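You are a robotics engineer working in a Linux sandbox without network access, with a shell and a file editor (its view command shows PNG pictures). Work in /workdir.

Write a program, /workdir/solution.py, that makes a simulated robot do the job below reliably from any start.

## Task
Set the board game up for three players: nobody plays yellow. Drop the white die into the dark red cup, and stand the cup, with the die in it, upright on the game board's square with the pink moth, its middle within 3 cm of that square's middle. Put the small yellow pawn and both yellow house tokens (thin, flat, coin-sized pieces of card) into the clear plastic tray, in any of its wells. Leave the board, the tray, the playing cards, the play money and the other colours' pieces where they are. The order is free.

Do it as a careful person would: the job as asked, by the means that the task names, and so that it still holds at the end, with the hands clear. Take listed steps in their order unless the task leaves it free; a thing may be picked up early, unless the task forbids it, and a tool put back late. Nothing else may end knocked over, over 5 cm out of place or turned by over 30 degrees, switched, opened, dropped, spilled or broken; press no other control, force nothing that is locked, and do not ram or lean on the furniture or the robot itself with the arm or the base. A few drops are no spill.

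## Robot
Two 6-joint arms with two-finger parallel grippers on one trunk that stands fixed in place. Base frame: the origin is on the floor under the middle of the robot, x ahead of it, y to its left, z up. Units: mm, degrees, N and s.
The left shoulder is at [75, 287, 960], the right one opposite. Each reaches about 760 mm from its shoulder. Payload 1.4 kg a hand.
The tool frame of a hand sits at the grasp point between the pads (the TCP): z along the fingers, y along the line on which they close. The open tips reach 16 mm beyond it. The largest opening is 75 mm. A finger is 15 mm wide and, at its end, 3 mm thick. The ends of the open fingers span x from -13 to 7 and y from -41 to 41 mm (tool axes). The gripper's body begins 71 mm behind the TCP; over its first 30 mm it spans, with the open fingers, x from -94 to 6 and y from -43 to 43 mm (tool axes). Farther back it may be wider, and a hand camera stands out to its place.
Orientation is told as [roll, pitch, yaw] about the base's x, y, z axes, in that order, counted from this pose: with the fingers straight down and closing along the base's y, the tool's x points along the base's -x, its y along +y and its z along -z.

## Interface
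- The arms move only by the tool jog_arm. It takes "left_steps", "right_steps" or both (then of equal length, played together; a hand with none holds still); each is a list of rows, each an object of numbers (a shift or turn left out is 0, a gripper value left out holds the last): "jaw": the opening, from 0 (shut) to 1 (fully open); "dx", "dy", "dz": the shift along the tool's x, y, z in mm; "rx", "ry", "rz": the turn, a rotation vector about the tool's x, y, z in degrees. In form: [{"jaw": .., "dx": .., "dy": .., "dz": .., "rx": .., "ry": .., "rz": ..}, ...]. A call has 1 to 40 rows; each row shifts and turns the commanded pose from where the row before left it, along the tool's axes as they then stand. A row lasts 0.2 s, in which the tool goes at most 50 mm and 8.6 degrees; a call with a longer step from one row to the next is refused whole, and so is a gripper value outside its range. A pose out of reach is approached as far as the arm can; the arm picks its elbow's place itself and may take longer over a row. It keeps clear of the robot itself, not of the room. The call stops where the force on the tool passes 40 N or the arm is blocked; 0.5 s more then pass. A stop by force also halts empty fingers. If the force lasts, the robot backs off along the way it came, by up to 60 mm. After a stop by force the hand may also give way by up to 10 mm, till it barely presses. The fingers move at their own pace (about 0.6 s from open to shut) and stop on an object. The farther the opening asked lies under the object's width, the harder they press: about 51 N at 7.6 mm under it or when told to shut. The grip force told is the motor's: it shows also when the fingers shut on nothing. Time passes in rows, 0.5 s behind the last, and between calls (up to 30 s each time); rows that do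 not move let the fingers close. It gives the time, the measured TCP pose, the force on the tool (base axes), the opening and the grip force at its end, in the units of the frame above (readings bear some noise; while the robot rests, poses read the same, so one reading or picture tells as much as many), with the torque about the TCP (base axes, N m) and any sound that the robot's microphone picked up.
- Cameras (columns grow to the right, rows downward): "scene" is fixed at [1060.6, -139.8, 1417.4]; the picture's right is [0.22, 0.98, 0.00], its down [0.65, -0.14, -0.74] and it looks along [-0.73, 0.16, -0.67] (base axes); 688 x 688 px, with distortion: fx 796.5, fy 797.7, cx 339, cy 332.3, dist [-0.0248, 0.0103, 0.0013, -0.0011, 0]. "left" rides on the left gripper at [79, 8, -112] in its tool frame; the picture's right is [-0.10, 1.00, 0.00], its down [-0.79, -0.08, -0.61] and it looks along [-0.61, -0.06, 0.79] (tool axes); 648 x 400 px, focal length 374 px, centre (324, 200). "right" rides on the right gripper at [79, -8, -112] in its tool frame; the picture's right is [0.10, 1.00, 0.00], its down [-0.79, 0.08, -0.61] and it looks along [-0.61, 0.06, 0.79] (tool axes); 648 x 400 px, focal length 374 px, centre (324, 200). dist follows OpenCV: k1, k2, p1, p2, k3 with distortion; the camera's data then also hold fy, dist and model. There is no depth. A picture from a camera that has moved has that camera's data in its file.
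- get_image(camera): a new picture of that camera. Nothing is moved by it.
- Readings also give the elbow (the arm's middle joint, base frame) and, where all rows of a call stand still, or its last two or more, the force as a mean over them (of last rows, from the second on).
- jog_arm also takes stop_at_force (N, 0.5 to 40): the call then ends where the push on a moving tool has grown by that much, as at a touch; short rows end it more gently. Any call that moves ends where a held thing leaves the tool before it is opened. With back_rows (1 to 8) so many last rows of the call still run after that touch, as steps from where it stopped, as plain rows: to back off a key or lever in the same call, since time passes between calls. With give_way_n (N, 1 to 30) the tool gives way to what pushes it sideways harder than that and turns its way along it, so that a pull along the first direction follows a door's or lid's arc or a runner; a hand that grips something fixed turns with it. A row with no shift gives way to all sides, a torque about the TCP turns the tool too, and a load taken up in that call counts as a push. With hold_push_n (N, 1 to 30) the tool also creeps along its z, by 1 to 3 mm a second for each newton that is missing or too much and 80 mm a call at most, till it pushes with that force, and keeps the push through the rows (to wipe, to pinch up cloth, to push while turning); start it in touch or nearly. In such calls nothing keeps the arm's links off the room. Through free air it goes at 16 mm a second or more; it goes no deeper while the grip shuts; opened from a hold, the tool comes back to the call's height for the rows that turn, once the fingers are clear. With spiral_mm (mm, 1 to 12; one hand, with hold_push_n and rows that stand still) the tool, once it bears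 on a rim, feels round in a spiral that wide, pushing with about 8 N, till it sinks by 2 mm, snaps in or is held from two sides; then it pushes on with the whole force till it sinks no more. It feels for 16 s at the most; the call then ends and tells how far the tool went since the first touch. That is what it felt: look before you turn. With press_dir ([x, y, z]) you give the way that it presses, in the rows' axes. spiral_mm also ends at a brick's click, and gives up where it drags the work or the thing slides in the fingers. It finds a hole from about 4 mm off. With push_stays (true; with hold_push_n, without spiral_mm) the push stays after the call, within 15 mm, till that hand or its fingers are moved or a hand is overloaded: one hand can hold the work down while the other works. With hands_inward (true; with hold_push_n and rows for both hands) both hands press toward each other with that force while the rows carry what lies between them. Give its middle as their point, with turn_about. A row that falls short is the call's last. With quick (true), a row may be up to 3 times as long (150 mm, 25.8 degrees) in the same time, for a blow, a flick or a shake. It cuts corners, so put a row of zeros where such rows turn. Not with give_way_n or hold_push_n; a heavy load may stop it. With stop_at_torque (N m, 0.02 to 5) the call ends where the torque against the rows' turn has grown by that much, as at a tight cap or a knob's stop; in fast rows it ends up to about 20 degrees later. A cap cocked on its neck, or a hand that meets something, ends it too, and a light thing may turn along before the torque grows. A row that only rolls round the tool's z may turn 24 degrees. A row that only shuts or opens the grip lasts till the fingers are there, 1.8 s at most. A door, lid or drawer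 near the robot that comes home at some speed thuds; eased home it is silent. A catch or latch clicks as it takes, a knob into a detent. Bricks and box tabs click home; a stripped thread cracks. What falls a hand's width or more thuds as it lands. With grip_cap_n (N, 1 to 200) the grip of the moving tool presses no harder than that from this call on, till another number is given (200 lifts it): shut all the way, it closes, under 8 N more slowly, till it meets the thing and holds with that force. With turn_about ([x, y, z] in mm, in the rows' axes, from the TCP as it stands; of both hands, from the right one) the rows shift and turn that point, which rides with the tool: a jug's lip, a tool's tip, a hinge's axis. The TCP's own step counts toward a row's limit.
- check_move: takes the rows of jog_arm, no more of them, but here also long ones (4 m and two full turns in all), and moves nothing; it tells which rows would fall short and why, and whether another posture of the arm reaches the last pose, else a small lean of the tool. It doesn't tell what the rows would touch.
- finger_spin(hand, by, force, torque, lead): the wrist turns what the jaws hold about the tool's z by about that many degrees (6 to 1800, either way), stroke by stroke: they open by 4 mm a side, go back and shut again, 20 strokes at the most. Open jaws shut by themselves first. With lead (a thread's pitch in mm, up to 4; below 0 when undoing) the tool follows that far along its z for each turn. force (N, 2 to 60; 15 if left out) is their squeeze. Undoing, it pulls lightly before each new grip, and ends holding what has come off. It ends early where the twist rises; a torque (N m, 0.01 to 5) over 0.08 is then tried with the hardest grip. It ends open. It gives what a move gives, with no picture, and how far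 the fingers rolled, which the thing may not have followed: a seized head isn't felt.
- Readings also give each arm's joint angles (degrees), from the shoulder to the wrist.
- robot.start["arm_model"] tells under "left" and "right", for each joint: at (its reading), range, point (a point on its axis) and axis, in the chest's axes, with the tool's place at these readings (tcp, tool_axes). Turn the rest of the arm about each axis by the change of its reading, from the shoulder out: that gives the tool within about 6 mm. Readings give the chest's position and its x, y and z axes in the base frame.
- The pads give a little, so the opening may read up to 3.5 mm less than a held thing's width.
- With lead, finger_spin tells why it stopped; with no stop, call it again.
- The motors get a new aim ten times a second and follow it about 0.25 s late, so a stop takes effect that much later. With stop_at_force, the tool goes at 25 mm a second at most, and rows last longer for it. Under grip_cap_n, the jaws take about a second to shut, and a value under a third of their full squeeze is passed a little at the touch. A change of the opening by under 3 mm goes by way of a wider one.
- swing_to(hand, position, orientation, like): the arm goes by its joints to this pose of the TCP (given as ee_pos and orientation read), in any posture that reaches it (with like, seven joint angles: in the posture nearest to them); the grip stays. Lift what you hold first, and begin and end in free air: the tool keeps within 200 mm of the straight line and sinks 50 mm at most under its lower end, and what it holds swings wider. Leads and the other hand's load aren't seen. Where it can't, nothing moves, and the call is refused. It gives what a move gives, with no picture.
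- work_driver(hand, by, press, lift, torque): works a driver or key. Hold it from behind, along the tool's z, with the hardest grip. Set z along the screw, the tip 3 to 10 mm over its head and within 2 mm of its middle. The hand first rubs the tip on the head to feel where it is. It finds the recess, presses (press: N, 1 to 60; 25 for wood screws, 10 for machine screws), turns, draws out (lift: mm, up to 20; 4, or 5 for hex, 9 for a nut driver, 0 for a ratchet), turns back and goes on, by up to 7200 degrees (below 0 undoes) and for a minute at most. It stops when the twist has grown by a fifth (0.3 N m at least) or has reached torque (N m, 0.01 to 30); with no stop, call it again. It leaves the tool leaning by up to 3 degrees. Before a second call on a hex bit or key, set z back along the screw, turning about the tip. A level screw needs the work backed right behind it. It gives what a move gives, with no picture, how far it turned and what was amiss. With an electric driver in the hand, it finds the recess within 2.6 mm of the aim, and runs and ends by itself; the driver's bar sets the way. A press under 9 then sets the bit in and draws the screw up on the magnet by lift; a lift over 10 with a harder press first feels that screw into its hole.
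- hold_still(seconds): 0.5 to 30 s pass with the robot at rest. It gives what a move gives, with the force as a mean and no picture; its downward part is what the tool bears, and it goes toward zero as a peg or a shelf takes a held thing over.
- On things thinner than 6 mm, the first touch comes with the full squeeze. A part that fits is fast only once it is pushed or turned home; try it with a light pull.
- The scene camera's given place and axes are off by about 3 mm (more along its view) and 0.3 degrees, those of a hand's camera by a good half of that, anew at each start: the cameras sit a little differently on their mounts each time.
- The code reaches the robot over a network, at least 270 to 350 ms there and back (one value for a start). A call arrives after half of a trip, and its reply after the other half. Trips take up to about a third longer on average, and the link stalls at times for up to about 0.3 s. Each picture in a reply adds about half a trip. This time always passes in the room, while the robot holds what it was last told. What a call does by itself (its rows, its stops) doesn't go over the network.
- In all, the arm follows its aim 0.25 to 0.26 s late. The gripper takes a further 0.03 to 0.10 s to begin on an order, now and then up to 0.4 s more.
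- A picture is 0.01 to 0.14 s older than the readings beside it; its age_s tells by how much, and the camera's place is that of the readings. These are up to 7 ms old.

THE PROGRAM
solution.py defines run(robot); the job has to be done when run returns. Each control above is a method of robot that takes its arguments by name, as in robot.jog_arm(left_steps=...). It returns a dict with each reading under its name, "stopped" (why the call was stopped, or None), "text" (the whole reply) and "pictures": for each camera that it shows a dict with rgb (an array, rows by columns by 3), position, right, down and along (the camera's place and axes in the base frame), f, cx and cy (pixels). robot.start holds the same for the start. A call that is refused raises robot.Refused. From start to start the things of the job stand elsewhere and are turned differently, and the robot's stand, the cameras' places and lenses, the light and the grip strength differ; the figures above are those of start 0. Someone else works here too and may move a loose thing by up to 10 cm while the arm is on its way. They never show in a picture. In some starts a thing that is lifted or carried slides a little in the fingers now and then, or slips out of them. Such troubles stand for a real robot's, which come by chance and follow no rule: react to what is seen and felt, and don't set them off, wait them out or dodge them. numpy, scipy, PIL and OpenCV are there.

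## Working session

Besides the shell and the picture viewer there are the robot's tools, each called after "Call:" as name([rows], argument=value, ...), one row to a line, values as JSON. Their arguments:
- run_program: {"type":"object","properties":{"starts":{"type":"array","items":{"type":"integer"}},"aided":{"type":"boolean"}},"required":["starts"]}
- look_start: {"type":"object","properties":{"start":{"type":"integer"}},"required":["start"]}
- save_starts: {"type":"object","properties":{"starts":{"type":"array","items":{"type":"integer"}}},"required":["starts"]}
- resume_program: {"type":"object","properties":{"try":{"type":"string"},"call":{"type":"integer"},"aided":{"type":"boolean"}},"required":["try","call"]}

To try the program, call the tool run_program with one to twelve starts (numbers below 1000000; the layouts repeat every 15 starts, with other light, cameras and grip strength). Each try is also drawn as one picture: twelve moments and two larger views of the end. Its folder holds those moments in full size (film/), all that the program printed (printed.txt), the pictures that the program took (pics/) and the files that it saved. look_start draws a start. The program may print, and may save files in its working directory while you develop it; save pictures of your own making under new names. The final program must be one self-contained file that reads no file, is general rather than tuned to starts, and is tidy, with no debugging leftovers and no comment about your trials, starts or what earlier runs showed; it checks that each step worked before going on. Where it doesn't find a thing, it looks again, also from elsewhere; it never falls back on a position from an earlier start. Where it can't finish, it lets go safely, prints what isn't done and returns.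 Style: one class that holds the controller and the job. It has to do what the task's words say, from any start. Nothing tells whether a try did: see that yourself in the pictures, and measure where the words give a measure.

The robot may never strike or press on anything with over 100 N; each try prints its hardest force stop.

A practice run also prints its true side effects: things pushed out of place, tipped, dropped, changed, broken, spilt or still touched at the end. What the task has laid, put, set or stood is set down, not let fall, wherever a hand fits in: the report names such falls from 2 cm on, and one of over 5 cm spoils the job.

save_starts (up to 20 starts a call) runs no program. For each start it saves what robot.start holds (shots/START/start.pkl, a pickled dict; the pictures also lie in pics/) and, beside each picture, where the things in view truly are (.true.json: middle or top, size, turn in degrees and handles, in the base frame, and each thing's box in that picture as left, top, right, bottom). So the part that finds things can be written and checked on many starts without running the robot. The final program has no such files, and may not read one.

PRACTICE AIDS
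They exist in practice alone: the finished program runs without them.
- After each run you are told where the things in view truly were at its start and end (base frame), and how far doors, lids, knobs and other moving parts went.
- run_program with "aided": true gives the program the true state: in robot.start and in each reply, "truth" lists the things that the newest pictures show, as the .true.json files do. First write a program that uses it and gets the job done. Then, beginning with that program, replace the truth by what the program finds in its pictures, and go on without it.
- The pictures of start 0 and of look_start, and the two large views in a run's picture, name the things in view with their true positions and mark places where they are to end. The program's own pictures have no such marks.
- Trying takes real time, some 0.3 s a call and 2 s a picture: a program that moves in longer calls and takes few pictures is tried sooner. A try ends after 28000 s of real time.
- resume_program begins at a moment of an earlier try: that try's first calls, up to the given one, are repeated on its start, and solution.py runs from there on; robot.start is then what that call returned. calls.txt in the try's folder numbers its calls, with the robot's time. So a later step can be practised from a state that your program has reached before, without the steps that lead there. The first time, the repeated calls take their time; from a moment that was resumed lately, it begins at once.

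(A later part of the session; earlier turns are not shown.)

```bash
cd /workdir && cat src/10_head.py && cat build.sh && cat src_dev.py && cat ed.py
```

```text
"""Sets the board game up for three players.

The die goes into the dark red cup, the cup onto the board's pink moth square, and the yellow
pawn and both yellow house tokens into the clear tray.  Units: mm, degrees, N.  A pose is
[x, y, z, roll, pitch, yaw] of a hand's TCP; a negative pitch leans the fingers outward.
"""
from collections import Counter
from contextlib import suppress
from functools import partial
from itertools import product
from types import SimpleNamespace

import cv2
import numpy as np
from scipy import ndimage
from scipy.optimize import minimize
from scipy.spatial.transform import Rotation

# The robot.
HANDS = ("left", "right")
JOINTS = [0, 1, 3, 4, 5, 6]             # the readings' third joint does not exist
TOOL_DOWN = np.diag([-1.0, 1.0, -1.0])  # tool axes at zero roll, pitch and yaw
SHOULDERS = {"left": np.array([75.0, 287.0, 960.0]), "right": np.array([75.0, -287.0, 960.0])}
PARK = {"left": np.array([195.0, 320, 1000, 0, 0, 45]), "right": np.array([195.0, -320, 1000, 0, 0, -45])}
WRIST = (-44.0, 0.0, -240.0)            # the forearm's end in tool axes
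CAMERA = (79.0, 0.0, -112.0)
REACH, WRIST_TURN = 505.0, 105.0        # from shoulder to wrist; yaw against the arm's direction
FULL_OPENING = 75.0
TIP = 16.0                              # the fingertips' reach beyond the TCP
# Sections through a finger: tool z, least and greatest tool x, thickness.
FINGER = np.array([[TIP, -6, 6, 3], [-25, -42, 9, 11], [-40, -62, 10, 19],
                   [-48, -96, 10, 23], [-72, -96, 12, 24]])
HAND_PLAY = [0.2] * 3 + [1.0] * 3       # the part of a hand's error that changes with every move
SAG = 5.0                               # how far a rising hand stays under its command

# The table and the things.
TABLE_Z = 740.0
TRAVEL_Z, LOOK_Z, SEARCH_Z = 865.0, 885.0, 925.0
WORK_AREA = (np.array([550.0, 70.0]), (290.0, 480.0))  # middle and half sizes
TOKEN_RADIUS = 10.5
DIE_SIDE = 13.0
PAWN_AXIS_HEIGHT = 5.5
CUP_HEIGHT, CUP_FLOOR, CUP_RIM_RADIUS, CUP_FOOT_RADIUS = 75.0, 3.0, 31.5, 26.0
BOARD_CORNERS = [(x, y) for x in (-33, 400) for y in (-285, 120)]  # from the moth square's middle
TRAY_HEIGHT, TRAY_FLOOR, TRAY_HALF, TRAY_DIVIDER = 26.0, 3.5, (94, 132), -30
# The floors of the tray's wells in its own axes: middle and half sizes.
WELLS = [((0, 50), (82, 70)), ((46, -80), (36, 39)), ((-46, -80), (36, 39))]
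DIE_FACES = [[(0, 0)], [(-1, -1), (1, 1)], [(-1, -1), (0, 0), (1, 1)],
             [(-1, -1), (-1, 1), (1, -1), (1, 1)],
             [(-1, -1), (-1, 1), (0, 0), (1, -1), (1, 1)],
             [(-1, -1), (-1, 0), (-1, 1), (1, -1), (1, 0), (1, 1)]]


class Setback(Exception):
    """A step did not work out; the job goes on from a fresh look."""


# ---------------------------------------------------------------- geometry

def turn(vector):
    """The matrix of a rotation vector given in degrees."""
    return Rotation.from_rotvec(vector, degrees=True).as_matrix()


def heading(angle):
    return np.array([np.cos(np.radians(angle)), np.sin(np.radians(angle))])


def plane_turn(angle):
    """Columns: the x and y axes of a thing turned by this angle."""
    return np.column_stack([heading(angle), heading(angle + 90)])


def wrapped(angle, period=360):
    return (angle + period / 2) % period - period / 2


def at_height(xy, z):
    xy = np.asarray(xy, float)[..., :2]
    return np.concatenate([xy, np.full(xy.shape[:-1] + (1,), float(z))], -1)


def distance(a, b):
    return np.linalg.norm(np.asarray(a)[..., :2] - np.asarray(b)[..., :2], axis=-1)


def tool_axes(pose):
    return Rotation.from_euler("xyz", pose[..., 3:], degrees=True).as_matrix() @ TOOL_DOWN


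def in_base(pose, points):
    """Points given in tool axes, at one pose or at each of many."""
    return np.atleast_2d(points) @ np.swapaxes(tool_axes(pose), -1, -2) + pose[..., None, :3]


def pose_with(tool_point, place, orientation):
    """The pose at which a point of the tool lies at a place."""
    pose = np.r_[place, orientation].astype(float)
    return np.r_[pose[:3] - tool_axes(pose) @ tool_point, orientation]


def touching_pose(tool_point, xy, orientation):
    """The pose with a point of the tool over xy and the fingertips on the table."""
    pose = pose_with(tool_point, at_height(xy, 0), orientation)
    tips = in_base(pose, [(x, 0, TIP) for x in FINGER[0, 1:3]])
    return raised(pose, TABLE_Z - tips[:, 2].min())


def raised(pose, height):
    return pose + np.multiply.outer(height, [0, 0, 1, 0, 0, 0])


def at_least(pose, z):
    return raised(pose, np.maximum(z - pose[..., 2], 0))


def lookout(pose):
    """A high pose from which the hand's camera sees the surroundings of a low one."""
    axes = tool_axes(pose)
    back = axes[:, 2] * (LOOK_Z - pose[2]) / axes[2, 2] + 15 * axes[:, 0]
    return pose + np.r_[back, 0, 0, 0]


def disturbed(pose, error):
    """A pose after a turn (error[:3]) about its TCP and a shift (error[3:])."""
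    axes = turn(error[:3]) @ tool_axes(pose) @ TOOL_DOWN
    roll, pitch, yaw = Rotation.from_matrix(axes).as_euler("xyz", degrees=True)
    return np.r_[pose[:3] + error[3:], roll, pitch, pose[5] + wrapped(yaw - pose[5])]


def pressing(hand, pose, depth):
    """The command that makes a hand on the table push straight down.

    The soft arm yields mostly at its shoulder, so the command has to turn about that.
    """
    arm = pose[:3] - SHOULDERS[hand]
    swing = np.cross((0, 0, 1), arm) * depth / (arm[:2] @ arm[:2])
    return disturbed(pose, np.r_[np.degrees(swing), np.cross(swing, arm)])


def strain(hand, poses):
    """How hard poses are for an arm: over 1 where it cannot reach them from above."""
    arm = in_base(at_least(poses, TRAVEL_Z), WRIST)[..., 0, :] - SHOULDERS[hand]
    twist = poses[..., 5] - np.degrees(np.arctan2(arm[..., 1], arm[..., 0]))
    return np.maximum(np.linalg.norm(arm, axis=-1) / REACH, np.abs(twist) / WRIST_TURN)


def joint_axes(model, angles):
    """The directions of an arm's joint axes at the given joint angles."""
    rotation, axes = np.eye(3), []
    for joint in JOINTS:
        axes.append(rotation @ model["axis"][joint])
        rotation = turn(axes[-1] * (angles[joint] - model["at"][joint])) @ rotation
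    return np.array(axes)


def hand_solids(opening):
    """The gripper as convex solids, each given by its corners in tool axes."""
    def section(row, side):
        z, x0, x1, thickness = row
        return [(x, side * (opening / 2 + y), z) for x in (x0, x1) for y in (0, thickness)]

    solids = [np.array(section(a, side) + section(b, side))
              for side in (-1, 1) for a, b in zip(FINGER, FINGER[1:])]
    body = [(x, y, z) for x in (-96, 10) for y in (-45, 45) for z in (-62, -85)]
    return solids + [np.array(body, float)]


def hand_points(opening):
    """Points all over the outside of the fingers, the gripper's body and the camera."""
    points = []
    for z in (16, 10, 4, -2, -8, -14, -20, -28, -36, -48, -60):
        x0, x1, thickness = (np.interp(-z, -FINGER[:, 0], column) for column in FINGER.T[1:])
        points += [(x, side * (opening / 2 + y), z) for side in (-1, 1) for y in (0, thickness)
                   for x in np.linspace(x0, x1, int((x1 - x0) / 20) + 2)]
    points += [(x, y, -62) for x in np.linspace(-96, 10, 5) for y in (-45, -15, 15, 45)]
    points += [(x, y, -92) for x in (50, 78, 105) for y in (-32, 0, 32)]
    return np.array(points)
cd /workdir; cat src/*.py > lib.py
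if [ "$1" = final ]; then cp lib.py solution.py; else cat lib.py src_dev.py > solution.py; fi


# ======== dev hooks
import pickle, time
np.set_printoptions(precision=1,suppress=True,linewidth=220)
_NAMES=dict(token='yellow house token',pawn='yellow pawn',die='die',cup='dice cup',moth='pink moth square',tray='clear game tray')
class Dbg(BoardGameSetter):
    n=0; log=[]; truth={}; ev=[]
    def add_unknowns(s,spreads,values=0.0):
        r=BoardGameSetter.add_unknowns(s,spreads,values); s.ev.append(('add',r,np.array(spreads,float),s.state[r].copy())); return r
    def unsettle(s,t,sp):
        BoardGameSetter.unsettle(s,t,sp); s.ev.append(('uns',t.slots,sp))
    def absorb(s,rows,miss,noise):
        s.ev.append(('abs',rows.copy(),miss+rows@s.state,noise,miss.copy(),s.surprise(rows,miss,noise))); BoardGameSetter.absorb(s,rows,miss,noise)
    def slide(s,h,p,t):
        print('== slide',t.kind,s.place_of(t),s.way_out(t)); BoardGameSetter.slide(s,h,p,t)
    def shoot(s,camera):
        g=s.robot.get_image(camera=camera); s.n+=1
        s.tr=g.get('truth')
        class R:
            def get_image(_,camera): return g
        real=s.robot; s.robot=R()
        try: shot=BoardGameSetter.shoot(s,camera)
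        finally: s.robot=real
        v=s.corrected(shot)
        s.ev.append(('look',camera,s.n)+(() if camera=='scene' else (s.read_pose(camera),np.array(s.reading[camera+'_joint angles']),s.command[camera].copy())))
        s.log.append(dict(cam=camera,pic=g['pictures'][camera],place=v.place,axes=v.axes,clear=v.clear.copy(),truth=s.tr,things=[(t.kind,s.place_of(t)) for t in s.things]))
        print(f'[{s.n} {camera} t={s.reading["clock"]}]', '' if camera=='scene' else s.true_pose(camera).round(0))
        return shot
    def look(s,camera,kinds=None):
        t0=time.process_time(); BoardGameSetter.look(s,camera,kinds); out=[]
        for t in s.things:
            if t.last_look==s.looks:
                e=''
                T=[q for q in (s.tr['things'] if isinstance(s.tr,dict) else s.tr or []) if q['name']==_NAMES.get(t.kind,'yellow house token')]
                if T:
                    q=min(T,key=lambda q:distance(q.get('centre',q.get('top')),s.place_of(t))); e=f" e{s.place_of(t)-q.get('centre',q.get('top'))[:2]}"
                out.append(f"{t.kind}{s.place_of(t).round(0)}{'' if t.kind in('token','cup','moth') else round(t.yaw)} s{t.score:.2f}{e}")
        print('    ',' | '.join(out),'  unseen:',[t.kind for t in s.things if t.last_look!=s.looks],f'{time.process_time()-t0:.1f}s')
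    def touch_down(s,hand):
        z=s.true_pose(hand); BoardGameSetter.touch_down(s,hand); print('  touch',(s.true_pose(hand)-z),'lag',round(s.lag(hand),1))
    def lower(s,hand,pose,over):
        r=BoardGameSetter.lower(s,hand,pose,over); print('  lower',hand,pose,'miss',s.true_pose(hand)-pose,'lag',s.read_pose(hand)-s.command[hand],r); return r
    def grip(s,hand,opening,**o):
        w=s.opening(hand); a=s.true_pose(hand); BoardGameSetter.grip(s,hand,opening,**o); print('  grip',hand,w,'->',s.opening(hand),'slide',(s.true_pose(hand)-a)[:2]@plane_turn(a[5]))
    def carry(s,pose,lift):
        h=s.load.hand; w=s.opening(h); BoardGameSetter.carry(s,pose,lift); print('  carried',s.load.kind,s.true_pose(h),'w',w,s.opening(h))
    def seat_tips(s,h):
        a=s.true_pose(h); T=[]
        def jog(*A,**K):
            BoardGameSetter.jog(s,*A,**K); T.append(round(float(tool_axes(s.read_pose(h))[:,0]@s.reading[h+'_wrist_torque']),2))
        s.jog=jog
        try: BoardGameSetter.seat_tips(s,h)
        finally: del s.jog
        s.seated=s.true_pose(h); print('  seat',T,'roll',s.seated[3].round(1),'pitch',round(a[4]),'yaw',round(a[5]),'F',s.reading[h+'_wrist_force'])
    def close_in(s,kind,plan):
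        print('== pick',kind); return BoardGameSetter.close_in(s,kind,plan)
    def peek_into_cup(s):
        r=BoardGameSetter.peek_into_cup(s); print('  peek',r); return r
def run(robot):
    import contextlib
    real=robot
    class Spy:
        def __getattr__(_,k): return getattr(real,k)
        def jog_arm(_,**k):
            r=real.jog_arm(**k)
            if r['stopped']: print('STOP',r['stopped'][:150])
            return r
    s=Dbg(Spy()); out=open('dev.txt','w')
    try:
        with contextlib.redirect_stdout(out): s.set_up()
    finally:
        out.close(); pickle.dump(s.log,open('log.pkl','wb')); pickle.dump((s.ev,s.error_slots,real.start['arm_model']),open('ev.pkl','wb'))
        print(''.join(l for l in open('dev.txt') if l.startswith(('Setback','Not done','The game','STOP'))))
def sub(path,a,b):
    s=open(path).read(); assert s.count(a)==1,(a,s.count(a)); open(path,'w').write(s.replace(a,b))
H,V,K,C='src/10_head.py','src/20_vision.py','src/30_kinds.py','src/40_ctrl.py'
```

```bash
cd /workdir && sed -n 300,465p src/40_ctrl.py; cat src/30_kinds.py
```

```text
    def opening(self, hand):
        return self.reading[hand + "_width"]

    def jog(self, hand, commands, opening=None, stride=30.0, rest=1, **options):
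        """Takes the commanded pose through some poses, in straight lines."""
        path = [self.command[hand]]
        for pose in commands:
            change = pose - path[-1]
            count = max(np.linalg.norm(change[:3]) / stride, np.abs(change[3:]).sum() / 7, 1)
            path += list(np.linspace(path[-1], pose, int(np.ceil(count)) + 1)[1:])
        path += [path[-1]] * rest
        rows = []
        for start, end in zip(path, path[1:]):
            back = tool_axes(start).T
            twist = Rotation.from_matrix(back @ tool_axes(end)).as_rotvec(degrees=True)
            step = np.r_[back @ (end - start)[:3], twist]
            rows.append(dict(zip(("dx", "dy", "dz", "rx", "ry", "rz"), step.tolist())))
        if opening is not None:
            rows[0]["jaw"] = float(np.clip(opening / FULL_OPENING, 0, 1))
        for first in range(0, len(rows), 40):
            self.reading = self.robot.jog_arm(**{hand + "_steps": rows[first:first + 40]}, **options)
            trouble = self.reading["stopped"] or next((key for key in self.reading if "out of reach" in key), None)
            if trouble:
                self.command[hand] = self.read_pose(hand)
                raise Setback(f"a move ended early: {trouble}")
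        self.command[hand] = path[-1]

    def go(self, hand, *poses, **options):
        """A free move through true poses; it ends some millimetres off."""
        self.jog(hand, [disturbed(pose, -self.error(hand)) for pose in poses], **options)

    def steer(self, hand, pose, stride):
        """A short move to a true pose that also makes up for the arm's present lag."""
        self.jog(hand, [self.command[hand] + pose - self.true_pose(hand)], stride=stride)

    def grip(self, hand, opening, **options):
        self.jog(hand, [self.command[hand]], opening, rest=5, **options)

    def rise(self, hand, z):
        pose = self.true_pose(hand)
        if pose[2] < z - SAG:
            self.go(hand, at_least(pose, z + SAG), stride=15, rest=0)

    def travel(self, hand, pose, opening=None):
        """Takes a hand to a pose above all things: straight if that way is in reach, else from its parking place."""
        if self.busy != hand or strain(hand, np.linspace(self.true_pose(hand), pose, 8)[2:-2]).max() > 1:
            self.withdraw()
        self.busy = hand
        self.rise(hand, TRAVEL_Z)
        self.go(hand, at_least(pose, TRAVEL_Z), opening=opening, rest=int(pose[2] >= TRAVEL_Z))
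        if pose[2] < TRAVEL_Z:
            self.go(hand, pose, stride=15)

    def lag(self, hand):
        """How far a hand stands above its command; the soft arm presses with a third of a N per mm."""
        return self.read_pose(hand)[2] - self.command[hand][2]

    def lower(self, hand, pose, over):
        """The last stretch down, slowly; tells whether the hand got there."""
        self.steer(hand, raised(pose, over), stride=6)
        for _ in range(4):
            self.steer(hand, pose, stride=5)
            if self.true_pose(hand)[2] < pose[2] + 3 or self.lag(hand) > 14:
                break
        return self.true_pose(hand)[2] < pose[2] + 7

    def touch_down(self, hand):
        """Sinks in small steps until the hand no longer follows."""
        for _ in range(5):
            height = self.read_pose(hand)[2]
            self.jog(hand, [raised(self.command[hand], -5)], stride=5)
            if height - self.read_pose(hand)[2] < 2.2 and self.lag(hand) > 10:
                return

    def seat_tips(self, hand):
        """Presses a hand on the table, rolls it until both fingertips bear, and eases off so that they can slide."""
        lag = self.lag(hand)
        self.jog(hand, [pressing(hand, raised(self.command[hand], lag), lag + SEATING_DEPTH)], stride=8)
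        sides = set()
        for _ in range(4):
            torque = tool_axes(self.read_pose(hand))[:, 0] @ self.reading[hand + "_wrist_torque"]
            if abs(torque) < SEATING_TORQUE or len(sides) > 1:
                break
            sides.add(np.sign(torque))
            self.jog(hand, [self.command[hand] - [0, 0, 0, np.sign(torque) / len(sides), 0, 0]], rest=2)
        self.jog(hand, [pressing(hand, self.command[hand], -SEATING_DEPTH - 2)], stride=8)

    def park(self, hand):
        pose = PARK[hand]
        with suppress(self.robot.Refused):
            self.reading = self.robot.swing_to(hand=hand, position=pose[:3].tolist(), orientation=pose[3:].tolist())
            self.command[hand] = self.read_pose(hand) if self.reading["stopped"] else pose

    def withdraw(self):
        """Takes the busy hand up and back to its parking place."""
        if self.busy:
            with suppress(Setback):
                self.rise(self.busy, TRAVEL_Z)
                self.jog(self.busy, [PARK[self.busy]], stride=45, rest=0)
            self.park(self.busy)
            self.busy = None

    # ------------------------------------------------------------ planning

    def ranked(self, hands, poses, costs, opening, ignore=None):
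        """Yields hand and pose for the poses that are in reach and clear of things, the best first."""
        poses, costs = np.array(poses), np.array(costs, float)
        options = []
        for hand in hands:
            effort = strain(hand, poses)
            reached = np.flatnonzero(effort < 1)
            if not len(reached):
                continue
            gap = self.clearance(in_base(poses[reached], hand_points(opening)), ignore)
            yaw, change_of_hands = (self.command[hand][5], 0) if hand == self.busy else (0, 4)
            cost = costs[reached] + 2 * np.maximum(12 - gap, 0) + 80 * np.maximum(effort[reached] - 0.88, 0) \
                + 0.04 * np.abs(poses[reached, 5] - yaw) + change_of_hands
            for pose in (pose for tried, pose in self.spoilt if tried == hand):
                cost += 20 * np.maximum(1 - np.linalg.norm((poses[reached] - pose) / LIKE_POSES, axis=1), 0)
            options += [(cost[i], hand, poses[reached[i]]) for i in np.flatnonzero(gap > 1)]
        for _, hand, pose in sorted(options, key=lambda option: option[0]):
            yield hand, pose

    def best(self, *choices):
        for option in self.ranked(*choices):
            return option
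        raise Setback("no clear pose is in reach")

    def plan_approach(self, thing, plan_release):
        """Hand, pose and grip for taking a thing or else sliding it; if there are none, it has to be found anew."""
        slides = thing.kind in SLIDES
        cramped = slides and self.in_tray(self.place_of(thing), CRAMPED)
        for plan in () if cramped else (plan_release, self.plan_aside):
            with suppress(Setback):
                return (*self.plan_grasp(thing, plan), GRIPS[thing.kind])
        with suppress(Setback):
            if slides:
                return (*self.plan_touch(thing), SHUT_FINGERS)
        self.dismiss(thing)
        raise Setback(f"no hand can take the {thing.kind} to its place")

    def plan_grasp(self, thing, plan_release):
        """The best grasp from which the same hand can go on to let the thing go."""
        grip = GRIPS[thing.kind]
        poses, costs = [], []
        for angle, along, cost in grip.holds:
            xy, yaw = self.place_of(thing) + along * heading(thing.yaw), wrapped(thing.yaw + angle)
            for pitch in grip.pitches:
                if thing.kind == "cup":
                    pose = pose_with(HELD_RIM, at_height(xy, TABLE_Z + CUP_HEIGHT), (0, pitch, yaw))
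                else:
                    pose = touching_pose((-2, 0, TIP - 5), xy, (0, pitch, yaw))
                tips = in_base(pose, [(0, side * grip.opening / 2, TIP) for side in (-1, 1)])
                overhang = max(self.border_x("edge", xy[1]) + 8 - tips[:, 0].min(), 0)
                poses.append(pose)
                costs.append(cost + 0.6 * abs(pitch - grip.pitch) + overhang * (3 if thing.kind == "token" else 0.3))
        dead_ends = set()
        for hand, pose in self.ranked(HANDS, poses, costs, grip.opening, thing):
            if (hand, pose[4]) not in dead_ends:
                with suppress(Setback):
                    plan_release(hand, pose)
                    return hand, pose
                dead_ends.add((hand, pose[4]))
        raise Setback(f"the {thing.kind} cannot be gripped")

    def way_out(self, token):


# ---------------------------------------------------------------- the kinds of things

def kind_of_thing(find, sure, seen_at, noise, half, radius, top):
    """A kind's finder, the score that an unexpected find needs, the height at which it is seen,
    how well it is located from half a metre away, and its room: a rounded box up to its top."""
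    return SimpleNamespace(find=find, sure=sure, seen_at=seen_at, noise=noise, half=half, radius=radius, top=top)


def grip_of_thing(opening, force, widths, over, holds, pitch=0, pitches=(0, -6, -12, -18, -24, -32), shut=0):
    """The opening to come down with, the squeeze, the openings that mean that it is held, the
    height at which the tips clear it, the ways to hold it (the hand's turn against the thing,
    the point along the thing's x, a cost), the best pitch, the possible ones, and the opening
    to shut to."""
    return SimpleNamespace(opening=opening, force=force, widths=widths, over=over, holds=holds,
                           pitch=pitch, pitches=pitches, shut=shut)


PERCHED, UPENDED = "token on the tray's wall", "upended token"
KINDS = {
    "cup": kind_of_thing(find_cups, 0.6, CUP_HEIGHT / 2, 3.5, (0, 0), CUP_RIM_RADIUS, CUP_HEIGHT),
    "moth": kind_of_thing(find_moths, 0.35, 1.0, 3.0, (0, 0), 20.0, -np.inf),
    "tray": kind_of_thing(find_trays, 0.55, TRAY_HEIGHT, 3.0, TRAY_HALF, 0.0, TRAY_HEIGHT),
    PERCHED: kind_of_thing(find_perched_tokens, 0.6, TRAY_HEIGHT + 1, 1.5, (0, 0), TOKEN_RADIUS, TRAY_HEIGHT + 1),
    "token": kind_of_thing(find_tokens, 0.42, 1.0, 0.8, (0, 0), TOKEN_RADIUS, 1.0),
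    "pawn": kind_of_thing(find_pawns, 0.7, PAWN_AXIS_HEIGHT, 1.5, (8, 0), 6.5, 13.0),
    "die": kind_of_thing(find_dice, 0.78, DIE_SIDE, 1.2, (5, 5), 2.0, DIE_SIDE),
    UPENDED: kind_of_thing(find_upended_tokens, 0.0, TOKEN_RADIUS, 4.0, (0, 0), TOKEN_RADIUS, 2 * TOKEN_RADIUS),
}
LARGE_KINDS = ("cup", "moth", "tray")
FOR_THE_TRAY = {"token": 2, "pawn": 1}
BORDER_NOISE = {"stripe": 0.7, "edge": 1.2}

ALL_ROUND = [(angle, 0, 0) for angle in range(0, 360, 15)]
ALONG_THE_EDGE = [(angle, 0, 8 * heading(angle)[1] ** 2) for angle, _, _ in ALL_ROUND]
GRIPS = {
    # By its rim, with the pads' ends flat on the table. They stop just under its width, so as not to flip it.
    "token": grip_of_thing(38, 18, (18.3, 23), 13, ALONG_THE_EDGE, pitches=[0], shut=17),
    # By its faces it is too thin to show in the opening; a look into the tray tells whether it came along.
    UPENDED: grip_of_thing(46, 12, (-5, 23), 26, ALONG_THE_EDGE),
    # End to end, or across the rim of its foot: squeezed on its cone, the pawn shoots out.
    "pawn": grip_of_thing(42, 10, (8, 29), 17, [(90, 0, 0), (270, 0, 0), (0, -11, 6), (180, -11, 6)]),
    "die": grip_of_thing(34, 15, (8, 20), 17, ALL_ROUND[::6], pitch=-8),
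    "cup": grip_of_thing(FULL_OPENING, 20, (50, 67), 36, ALL_ROUND, pitch=-18),
}
SHUT_FINGERS = SimpleNamespace(opening=0, over=17)
CRAMPED = 30.0                          # a token nearer to the tray than this leaves the open fingers no room
SLIDES = {"token": 40.0, PERCHED: 22.0}  # how far a token is slid: to where it can be gripped, or into a well
SLIDING_LAG = 16.0                      # how far a hand trails its command while it slides something
LIKE_POSES = (40, 40, 40, 15, 15, 45)   # poses that differ by less are apt to fail alike
SEATING_DEPTH = 20.0                    # commanded under the table to press with about 12 N
SEATING_TORQUE = 0.13                   # N m; more than this, and only one fingertip bears
HELD_RIM = (-9.0, 0.0, -14.0)           # the middle of the held cup's rim in tool axes
```

```bash
cd /workdir && cat src/20_vision.py
```

```text
# ---------------------------------------------------------------- pictures

def make_view(picture):
    """A camera's place and its picture as lightness, yellowness and greenness.

    The three tones are logarithmic and counted from the table's grey, so that they
    depend little on the light and on the camera.
    """
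    u, _, v = np.linalg.svd(np.array([picture[k] for k in ("right", "down", "along")]).T)
    red, green, blue = np.moveaxis(np.log(picture["rgb"].astype(np.float32) + 4), -1, 0)
    light = (red + green) / 2
    tone = np.dstack([light, light - blue, green - red])
    grey = tone[(np.abs(tone[..., 1]) < 0.35) & (np.abs(tone[..., 2]) < 0.2)]
    if len(grey):
        tone -= np.median(grey[grey[:, 0] >= np.percentile(grey[:, 0], 88) - 0.4], 0)
    lens = np.array([[picture["f"], 0, picture["cx"]],
                     [0, picture.get("fy", picture["f"]), picture["cy"]], [0, 0, 1]])
    return SimpleNamespace(place=np.array(picture["position"], float), axes=u @ v, lens=lens,
                           dist=np.array(picture.get("dist", np.zeros(5)), float),
                           tone=tone, clear=np.ones(light.shape, np.uint8), stripe_x=-np.inf)


def moved(view, pivot, error):
    """The view after a turn (error[:3]) about a pivot and a shift (error[3:])."""
    rotation = turn(error[:3])
    place = pivot + rotation @ (view.place - pivot) + error[3:]
    return SimpleNamespace(**{**vars(view), "axes": rotation @ view.axes, "place": place})


def project(view, points):
    """Pixels of points; those far outside the field of view land outside the picture."""
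    q = (np.asarray(points, float) - view.place) @ view.axes
    x, y = np.moveaxis(np.clip(q[..., :2] / np.maximum(q[..., 2:], 1), -2, 2), -1, 0)
    k1, k2, p1, p2, k3 = view.dist
    r2 = np.minimum(x * x + y * y, 1.5)
    gain = 1 + r2 * (k1 + r2 * (k2 + r2 * k3))
    bent = np.stack([x * gain + 2 * p1 * x * y + p2 * (r2 + 2 * x * x),
                     y * gain + p1 * (r2 + 2 * y * y) + 2 * p2 * x * y], -1)
    return bent * np.diag(view.lens)[:2] + view.lens[:2, 2]


def hide(view, solid, margin=3):
    """Marks the part of the picture that a convex solid covers."""
    hull = cv2.convexHull(np.round(project(view, solid)).astype(np.int32))
    cv2.fillConvexPoly(view.clear, hull, 0)
    cv2.polylines(view.clear, [hull], True, 0, 2 * margin + 1)


def sample(view, points):
    """The tones at a grid of points, and which of the points are in clear sight."""
    pixels = project(view, points).astype(np.float32)
    steep = distance(points, view.place) < 1.7 * (view.place[2] - points[..., 2])
    seen = steep & (cv2.remap(view.clear, pixels, None, cv2.INTER_NEAREST) > 0)
    tone = cv2.remap(view.tone, pixels, None, cv2.INTER_LINEAR, borderMode=cv2.BORDER_REPLICATE)
    return tone, seen


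def top_view(view, area, z, step, angle=0.0):
    """The picture laid onto the level plane z, over an area (middle, half sizes)."""
    middle, half = area
    spans = [np.arange(-round(h / step), round(h / step) + 1) * step for h in half]
    local = np.stack(np.meshgrid(*spans, indexing="ij"), -1)
    xy = np.asarray(middle)[:2] + local @ plane_turn(angle).T
    tone, seen = sample(view, at_height(xy, z))
    return SimpleNamespace(xy=xy, local=local, seen=seen, step=step, light=tone[..., 0], yellow=tone[..., 1],
                           green=tone[..., 2], on_stripe=xy[..., 0] > view.stripe_x - 5)


def around(xy, half):
    return np.asarray(xy)[:2], (half, half)


def ring_mean(top, values, inner, outer):
    """For every point of a top view, the mean of what is seen in a ring around it."""
    n = int(np.ceil(outer / top.step))
    radius = np.hypot(*np.mgrid[-n:n + 1, -n:n + 1]) * top.step
    ring = np.clip((outer - radius) / top.step + 0.5, 0, 1)
    if inner:
        ring *= np.clip((radius - inner) / top.step + 0.5, 0, 1)
    ring = (ring / ring.sum()).astype(np.float32)
    seen = top.seen.astype(np.float32)
    share = cv2.filter2D(seen, -1, ring, borderType=cv2.BORDER_CONSTANT)
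    total = cv2.filter2D(seen * values.astype(np.float32), -1, ring, borderType=cv2.BORDER_CONSTANT)
    return total / np.maximum(share, 0.05)


def peaks(score, least, spacing):
    """Indices of the local maxima above a least score, some pixels apart, the best first."""
    maxima = np.argwhere((score > least) & (score >= ndimage.maximum_filter(score, 2 * spacing + 1)))
    found = []
    for index in sorted(map(tuple, maxima), key=lambda index: -score[index]):
        if all(distance(index, other) > spacing for other in found):
            found.append(index)
    return found


def disc(radius):
    return cv2.getStructuringElement(cv2.MORPH_ELLIPSE, (2 * round(radius) + 1,) * 2)


def spots_filled(image, reach):
    """The image with its dark spots filled in, up to a radius in pixels; dark lines stay."""
    ends = [np.round(reach + np.outer((-reach, reach), heading(angle))).astype(int) for angle in range(0, 180, 30)]
    strokes = [cv2.line(np.zeros((2 * reach + 1,) * 2, np.uint8), *map(tuple, pair), 1) for pair in ends]
    return np.min([cv2.morphologyEx(image, cv2.MORPH_CLOSE, stroke) for stroke in strokes], 0)


def printed(top):
    """Where the colour is neither the table's grey nor that of its yellow stripe."""
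    off_colour = np.abs(top.green + 0.125 * np.maximum(top.yellow, 0)) > 0.11
    return off_colour | (top.yellow > 1.25) | (top.yellow < -0.45)


def clutter(top, inner, outer):
    """For every point of a top view, how much of a ring around it is not bare table."""
    return ring_mean(top, printed(top) | (top.yellow > 0.4) & ~top.on_stripe, inner, outer)


def blobs(top, mask):
    """Yields the connected parts of a mask that are wholly in sight: pixels and middle index."""
    count, labels, stats, middles = cv2.connectedComponentsWithStats(mask.astype(np.uint8))
    cut = set(labels[~ndimage.minimum_filter(top.seen, 5, mode="constant")])
    for label in set(range(1, count)) - cut:
        if 15 < stats[label, cv2.CC_STAT_AREA] * top.step ** 2 < 600:
            yield labels == label, tuple(np.round(middles[label][::-1]).astype(int))


def find_tokens(view, area, z=TABLE_Z + 1):
    """Middles of the yellow house tokens: a green roof in a yellow disc with an orange ring."""
    top = top_view(view, area, z, 1.0)
    roof = ring_mean(top, top.green, 0, 4.5) - ring_mean(top, top.green, 7, 9.5)
    yellow = ring_mean(top, (top.yellow > 0.15) & (np.abs(top.green) < 0.27), 6, 9.5)
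    plain = clutter(top, 14, 22) < 0.3
    whole = ndimage.minimum_filter(top.seen, 15)
    found = []
    for index in peaks(roof * (yellow > 0.8) * plain * whole, 0.09, 12)[:8]:
        xy, score, house_is_pale = fit_token(view, top.xy[index], z)
        if score + roof[index] > 0.35 and house_is_pale:
            found.append(SimpleNamespace(xy=xy, yaw=0.0, score=score + roof[index]))
    return sorted(found, key=lambda token: -token.score)


def fit_token(view, xy, z):
    """Fits a token's rim and ring around a point: its middle, the fit, and whether the house is pale."""
    top = top_view(view, around(xy, 22), z, 0.4)
    rim = ring_mean(top, top.yellow, 5.5, 10.5) - ring_mean(top, top.yellow, 10.5, 13)
    ring = (ring_mean(top, top.green, 6, 7.5) + ring_mean(top, top.green, 9.5, 11)) / 2 \
        - ring_mean(top, top.green, 7.8, 9.2)
    score = np.where(distance(top.xy, xy) < 5, np.maximum(rim, 0) + 3 * ring, -1)
    best = np.unravel_index(score.argmax(), score.shape)
    radius = distance(top.xy, top.xy[best])
    house_is_pale = np.median(top.yellow[radius < 4]) < np.median(top.yellow[np.abs(radius - 6.5) < 1])
    return top.xy[best], score[best], house_is_pale


def find_perched_tokens(view, area):
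    """Tokens whose size in the picture tells that they lie as high as the top of the tray's walls."""
    z = TABLE_Z + TRAY_HEIGHT + 1

    def fit(token, lower):
        ray = at_height(token.xy, z) - view.place
        return fit_token(view, token.xy - lower * ray[:2] / ray[2], z - lower)[1]

    return [token for token in find_tokens(view, area, z)
            if max(fit(token, -5), fit(token, 0)) > max(fit(token, lower) for lower in (12, 18, 25)) + 0.1]


def find_upended_tokens(view, area):
    """Yellowish slivers on the bare grey table, as a token shows that stands on its edge."""
    top = top_view(view, area, TABLE_Z + TOKEN_RADIUS, 0.7)
    plain = (clutter(top, 22, 30) < 0.15) & (ring_mean(top, top.on_stripe, 0, 20) < 0.01)
    return [SimpleNamespace(xy=top.xy[blob].mean(0), yaw=0.0, score=1.0)
            for blob, index in blobs(top, ndimage.binary_closing(top.yellow > 0.22, np.ones((3, 3))))
            if plain[index] and 14 < np.hypot(*np.ptp(top.xy[blob], axis=0)) < 50]


def pawn_colour(top):
    """From 0 to 1: yellower than the ground and close to solid lemon, which tokens lack."""
    ground = np.where(top.on_stripe, 1.1, 0.5)
    lemon = (top.yellow > ground) & (top.green < 0.25) & (top.yellow + 4 * top.green > 0.9)
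    core = cv2.erode(lemon.astype(np.uint8), disc(1.6 / top.step))
    yellow = np.clip((top.yellow - ground) / 0.6 + 0.5, 0, 1) * cv2.dilate(core, disc(5.0 / top.step))
    return ndimage.grey_closing(yellow, round(2.8 / top.step))


def find_pawns(view, area):
    """The yellow pawn: a small, deep lemon blob of the pawn's outline."""
    top = top_view(view, area, TABLE_Z + PAWN_AXIS_HEIGHT, 0.7)
    plain = clutter(top, 19, 27) < 0.3
    found = [fit_pawn(view, top.xy[index]) for blob, index in blobs(top, pawn_colour(top) > 0.5)
             if plain[index] and blob.sum() * top.step ** 2 > 80]
    return sorted((pawn for pawn in found if pawn.score > 0.6), key=lambda pawn: -pawn.score)


def pawn_solids(xy, yaw):
    """The lying pawn's cone and head; the yaw points from its foot to its head."""
    ring = heading(np.arange(0, 360, 30)).T
    cone = [(along, *(radius * point)) for along, radius in ((-13, 6.2), (5, 2)) for point in ring]
    head = [(9.3 + 3.7 * np.sin(arc), *(3.7 * np.cos(arc) * point))
            for arc in np.linspace(-1.4, 1.4, 5) for point in ring]
    lying = turn([0, 0, yaw]) @ turn([0, 6, 0])
    return [np.array(part) @ lying.T + at_height(xy, TABLE_Z + 4.8) for part in (cone, head)]


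def fit_pawn(view, xy):
    """Fits the pawn's outline to the yellow around a point; the score is their overlap."""
    step, z = 0.4, TABLE_Z + PAWN_AXIS_HEIGHT
    top = top_view(view, around(xy, 22), z, step)
    yellow = pawn_colour(top)

    def overlap(guess):
        drawn = np.zeros(yellow.shape, np.uint8)
        for solid in pawn_solids(guess[:2], guess[2]):
            rays = solid - view.place
            shadow = view.place[:2] + rays[:, :2] * (z - view.place[2]) / rays[:, 2:]
            corners = np.round((shadow - top.xy[0, 0])[:, ::-1] / step * 16).astype(np.int32)
            cv2.fillConvexPoly(drawn, cv2.convexHull(corners), 1, shift=4)
        shared = yellow[drawn > 0].sum()
        return shared / (drawn.sum() + yellow[radius < 17].sum() - shared)

    radius = distance(top.xy, xy)
    start = max((np.r_[xy + 2.5 * heading(yaw), yaw] for yaw in range(0, 360, 15)), key=overlap)
    best = minimize(lambda guess: -overlap(guess), start, method="Nelder-Mead", options={
        "initial_simplex": start + np.vstack([np.zeros(3), np.diag([1.5, 1.5, 8])]), "xatol": 0.2, "fatol": 0.002})
    return SimpleNamespace(xy=best.x[:2], yaw=best.x[2], score=-best.fun)


def find_dice(view, area):
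    """Middle and turn of the die: a small cluster of dark pips on white, on plain ground."""
    top = top_view(view, area, TABLE_Z + DIE_SIDE / 2, 0.7)
    lightness = np.minimum(top.light, cv2.medianBlur(top.light, 5) + 0.2)
    filled = spots_filled(lightness, 7)
    pips = np.clip(filled - lightness - 0.05, 0, 0.5) * (filled > -1.6) * (top.yellow < 0.5)
    cluster = ring_mean(top, pips, 0, 8) - 2 * ring_mean(top, pips, 16, 28)
    white = ring_mean(top, (top.yellow > 0.35) | (np.abs(top.green) > 0.15), 0, 7) < 0.3
    plain = clutter(top, 14, 28) < 0.3
    whole = ndimage.minimum_filter(top.seen, 19)
    found = [fit_die(view, top.xy[index]) for index in peaks(cluster * white * plain * whole, 0.017, 14)[:10]]
    return sorted((die for die in found if die.score > 0.75 and die.depth > 0.18), key=lambda die: -die.score)


def fit_die(view, xy):
    """Matches each face of a die, at each turn, around a point; depth is how dark the pips are."""
    step, z = 0.4, TABLE_Z + DIE_SIDE
    local = np.moveaxis(np.mgrid[-15:16, -15:16], 0, -1) * step
    inside = np.hypot(*local.T) < 6.0
    slopes = np.linalg.qr(np.column_stack([np.ones(inside.sum()), local[inside]]))[0]
    blur = 0.6 * np.linalg.norm(at_height(xy, z) - view.place) / view.lens[0, 0] / step
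    faces = [(face, yaw) for face in DIE_FACES for yaw in range(0, 180 if len(face) in (2, 3, 6) else 90, 5)]
    patterns = []
    for face, yaw in faces:
        spots = 3.1 * np.array(face) @ plane_turn(yaw).T
        white = distance(local[:, :, None], spots).min(-1) > (2.2 if len(face) == 1 else 1.25)
        patterns.append(cv2.GaussianBlur(white.astype(np.float32), (0, 0), blur)[inside])
    top = top_view(view, around(xy, 18), z, step)
    windows = np.lib.stride_tricks.sliding_window_view(np.exp(top.light), inside.shape)[..., inside]
    windows = np.minimum(windows / windows.mean(-1, keepdims=True), 1.35)
    windows, patterns = (rows - rows @ slopes @ slopes.T for rows in (windows, np.array(patterns)))
    sizes = np.linalg.norm(patterns, axis=1)
    along = windows @ patterns.T / sizes
    handicap = [0.25 if len(face) == 1 else 0.1 if len(face) < 4 else 0 for face, _ in faces]
    scores = along / (np.linalg.norm(windows, axis=-1, keepdims=True) + 1e-3) - handicap
    row, column, which = np.unravel_index(scores.argmax(), scores.shape)
    return SimpleNamespace(xy=top.xy[row + 15, column + 15], yaw=float(faces[which][1]),
                           score=scores.max(), depth=along[row, column, which] / sizes[which])


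def cup_outline(xy, foot_z=TABLE_Z):
    circle = heading(np.arange(0, 360, 10)).T
    return np.vstack([at_height(xy + CUP_RIM_RADIUS * circle, foot_z + CUP_HEIGHT),
                      at_height(xy + CUP_FOOT_RADIUS * circle, foot_z)])


def dark_red(light, yellow, green):
    return (light - green / 2 < -0.6) & (green < -0.2) & (yellow > -0.1)


def find_cups(view, area):
    """Middle of the upright dark red cup, from a fit of its outline."""
    top = top_view(view, area, TABLE_Z + CUP_HEIGHT / 2, 2.0)
    filled = ring_mean(top, dark_red(top.light, top.yellow, top.green), 0, 34) * top.seen
    index = np.unravel_index(filled.argmax(), filled.shape)
    if filled[index] < 0.4:
        return []
    light, yellow, green = np.moveaxis(cv2.GaussianBlur(view.tone, (0, 0), 0.7), -1, 0)
    red = dark_red(light, yellow, green) | (light < -0.8) & (green < -0.1) & (yellow > -0.15)
    votes = (ndimage.binary_fill_holes(ndimage.binary_closing(red, np.ones((5, 5)))) - 0.5) * view.clear

    def covered(xy):
        drawn = np.zeros(votes.shape, np.uint8)
        corners = np.round(project(view, cup_outline(xy)) * 16).astype(np.int32)
        return cv2.fillConvexPoly(drawn, cv2.convexHull(corners), 1, shift=4) > 0

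    start = top.xy[index]
    xy = minimize(lambda xy: -votes[covered(xy)].sum(), start, method="Nelder-Mead",
                  options={"initial_simplex": start + [[0, 0], [6, 0], [0, 6]], "xatol": 0.1, "fatol": 5}).x
    inside = covered(xy) & (view.clear > 0)
    rim_seen = sample(view, cup_outline(xy)[None, :36])[1].mean()
    score = 2 * votes[inside].mean() if inside.any() else 0
    return [SimpleNamespace(xy=xy, yaw=0.0, score=score)] if score > 0.45 and rim_seen > 0.6 else []


def shows_die_in_cup(view, near):
    """Whether a pale spot of the die's size shows on the floor of the cup."""
    for cup in find_cups(view, around(near, 120)):
        top = top_view(view, around(cup.xy, 45), TABLE_Z + CUP_FLOOR + DIE_SIDE, 0.7)
        light = ndimage.grey_closing(cv2.GaussianBlur(top.light, (0, 0), 1), 7)
        pale = cv2.erode(light + spots_filled(-light, 18), disc(4))
        return bool((pale * top.seen)[distance(top.xy, cup.xy) < CUP_FOOT_RADIUS - 2].max() > 0.2)
    return False


def find_moths(view, area):
    """Middle of the pink moth's square: a large pink figure with an orange label, beside a red square."""
    top = top_view(view, area, TABLE_Z + 1, 1.0)
    pink = (top.green < -0.11) & (top.yellow < 0) & (top.light > -1.7) & top.seen
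    red = (top.green < -0.42) & (top.yellow > 0.1) & (top.yellow < -0.8 * top.green) \
        & (top.light - top.green / 2 > -0.6)
    orange = (top.green < -0.25) & (top.yellow > -1.1 * top.green)
    neighbours = (np.abs(ring_mean(top, red, 26, 48) - 0.15) < 0.1) & (ring_mean(top, orange, 20, 38) > 0.07)
    score = ring_mean(top, pink, 0, 20) * neighbours * top.seen
    index = np.unravel_index(score.argmax(), score.shape)
    if score[index] < 0.33 or not top.seen[distance(top.xy, top.xy[index]) < 26].all():
        return []
    xy = top.xy[pink & (distance(top.xy, top.xy[index]) < 24)].mean(0)
    return [SimpleNamespace(xy=xy, yaw=0.0, score=score[index])]


def on_board(moth, xy, margin=0):
    return (np.abs(xy - moth - np.mean(BOARD_CORNERS, 0)) - margin < np.ptp(BOARD_CORNERS, axis=0) / 2).all(-1)


def board_marks(view, moth):
    """Places and descriptions of the distinct spots on and around the board."""
    top = top_view(view, around(moth + np.mean(BOARD_CORNERS, 0), 300), TABLE_Z + 1, 1.0)
    grey = np.clip(200 + 80 * top.light, 0, 255).astype(np.uint8)
    points, looks = cv2.SIFT_create().detectAndCompute(grey, ndimage.minimum_filter(top.seen, 9).astype(np.uint8))
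    places = np.array([top.xy[0, 0] + point.pt[::-1] for point in points]).reshape(-1, 2)
    return SimpleNamespace(moth=moth, places=places, looks=looks)


def follow_moth(view, before):
    """Where the moth's square is while it is covered, from how the board's print has moved."""
    now = board_marks(view, before.moth)
    if min(len(now.places), len(before.places)) < 15:
        return []
    offsets, usable = before.places - before.moth, on_board(before.moth, before.places)
    pairs = [first for first, second in cv2.BFMatcher().knnMatch(before.looks, now.looks, k=2)
             if first.distance < 0.75 * second.distance and usable[first.queryIdx]]
    if len(pairs) < 15:
        return []
    motion, agree = cv2.estimateAffinePartial2D(offsets[[pair.queryIdx for pair in pairs]],
                                                now.places[[pair.trainIdx for pair in pairs]])
    return [SimpleNamespace(xy=motion[:, 2], yaw=0.0, score=1.0)] if agree.sum() >= 15 else []


def find_trays(view, area):
    """Middle and turn of the clear tray, from the faint lines of its rim and dividers."""
    rough = fit_tray(view, area, 3.0, np.arange(0, 180, 3.0))
    tray = fit_tray(view, around(rough.xy, 170), 1.5, rough.yaw + np.arange(-3, 3.5, 1.0))
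    return [tray] if tray.score > 0.5 else []


def fit_tray(view, area, step, yaws):
    fine = 0.75
    top = top_view(view, area, TABLE_Z + TRAY_HEIGHT, fine)
    usable = ndimage.minimum_filter(top.seen & ~printed(top) & (top.light > -0.8), 3)
    smooth = cv2.GaussianBlur(top.light, (0, 0), 0.8)
    along_x, along_y = cv2.Sobel(smooth, -1, 0, 1) / 8, cv2.Sobel(smooth, -1, 1, 0) / 8
    weight = usable / (along_x ** 2 + along_y ** 2 + 0.006 ** 2)
    grain = np.dstack([(along_x ** 2 - along_y ** 2) * weight, 2 * along_x * along_y * weight])
    skip = round(step / fine)
    grain = cv2.GaussianBlur(grain, (0, 0), 0.75 * skip)[::skip, ::skip]
    pivot = (np.array(grain.shape[1::-1]) - 1) / 2
    size = int(np.hypot(*grain.shape[:2]))
    wide, long, divider, corners, thick = (round(length / step) for length in (*TRAY_HALF, TRAY_DIVIDER, 14, 4))

    def line(values, box, rows, columns):
        mean = np.clip(cv2.blur(values, box[::-1], borderType=cv2.BORDER_CONSTANT), 0.02, None)
        return np.roll(np.sqrt(mean), (-rows, -columns), (0, 1))

    best = SimpleNamespace(score=0.0)
    for yaw in yaws:
        warp = cv2.getRotationMatrix2D(tuple(pivot), -yaw, 1)
        warp[:, 2] += size / 2 - pivot
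        across = cv2.warpAffine(grain @ heading(2 * yaw).astype(np.float32), warp, (size, size))
        rim = sum(line(across, (1, 2 * long - corners), side * wide, 0)
                  + line(-across, (2 * wide - corners, 1), 0, side * long) for side in (-1, 1))
        for side, flip in ((1, 0), (-1, 180)):
            score = (rim + line(-across, (2 * wide - corners, thick), 0, side * divider)
                     + line(across, (thick, long + divider - corners), 0, side * (divider - long) // 2)) / 6
            row, column = np.unravel_index(score.argmax(), score.shape)
            if score[row, column] > best.score:
                offset = cv2.invertAffineTransform(warp) @ [column, row, 1]
                best = SimpleNamespace(xy=top.xy[0, 0] + offset[::-1] * step, yaw=yaw + flip,
                                       score=score[row, column])
    return best


def find_border(view, kind):
    """Two points on the table's near edge or on that of its yellow stripe, or None."""
    (x, y), (depth, width) = WORK_AREA
    grid = np.stack(np.meshgrid(np.arange(x - depth, x + depth, 0.5),
                                np.arange(y - width, y + width, 2.0), indexing="ij"), -1)
    tone, seen = sample(view, at_height(grid, TABLE_Z))
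    top = SimpleNamespace(light=tone[..., 0], yellow=tone[..., 1], green=tone[..., 2])
    values = top.yellow if kind == "stripe" else np.minimum(top.light, 0)
    values, plain, seen = (cv2.blur(image.astype(np.float32), (4, 1))[:, ::4]
                           for image in (values, ~printed(top), seen))
    rise = ndimage.gaussian_filter1d(values, 2.5, axis=0, order=1)
    mean = ndimage.uniform_filter1d(values, 20, axis=0)
    before, after = np.roll(mean, 18, 0), np.roll(mean, -18, 0)
    if kind == "stripe":
        likely = (np.abs(before) < 0.3) & (np.abs(after - 0.8) < 0.35)
    else:
        likely = (after > -0.55) & (after - before > 0.35)
    likely &= (ndimage.minimum_filter1d(seen, 25, axis=0) > 0.99) & (np.roll(plain, -12, 0) > 0.5)
    rise = np.where(likely, rise, 0)
    rows = rise.argmax(0)
    points = grid[:, ::4][rows, np.arange(len(rows))][rise.max(0) > 0.015]
    if len(points) < 8:
        return None
    pairs = [(a, b) for a in points[::2] for b in points[1::3] if b[1] - a[1] > 40]
    fits = [np.abs(points[:, 0] - a[0] - (points[:, 1] - a[1]) * (b[0] - a[0]) / (b[1] - a[1])) < 1.2
            for a, b in pairs if abs(b[0] - a[0]) < 0.4 * (b[1] - a[1])]
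    points = points[max(fits, key=np.sum)] if fits else points[:0]
    if len(points) < 8:
        return None
    ends = points[:, 1].mean() + points[:, 1].std() * np.array([-1, 1])
    return np.column_stack([np.polyval(np.polyfit(points[:, 1], points[:, 0], 1), ends), ends])
```

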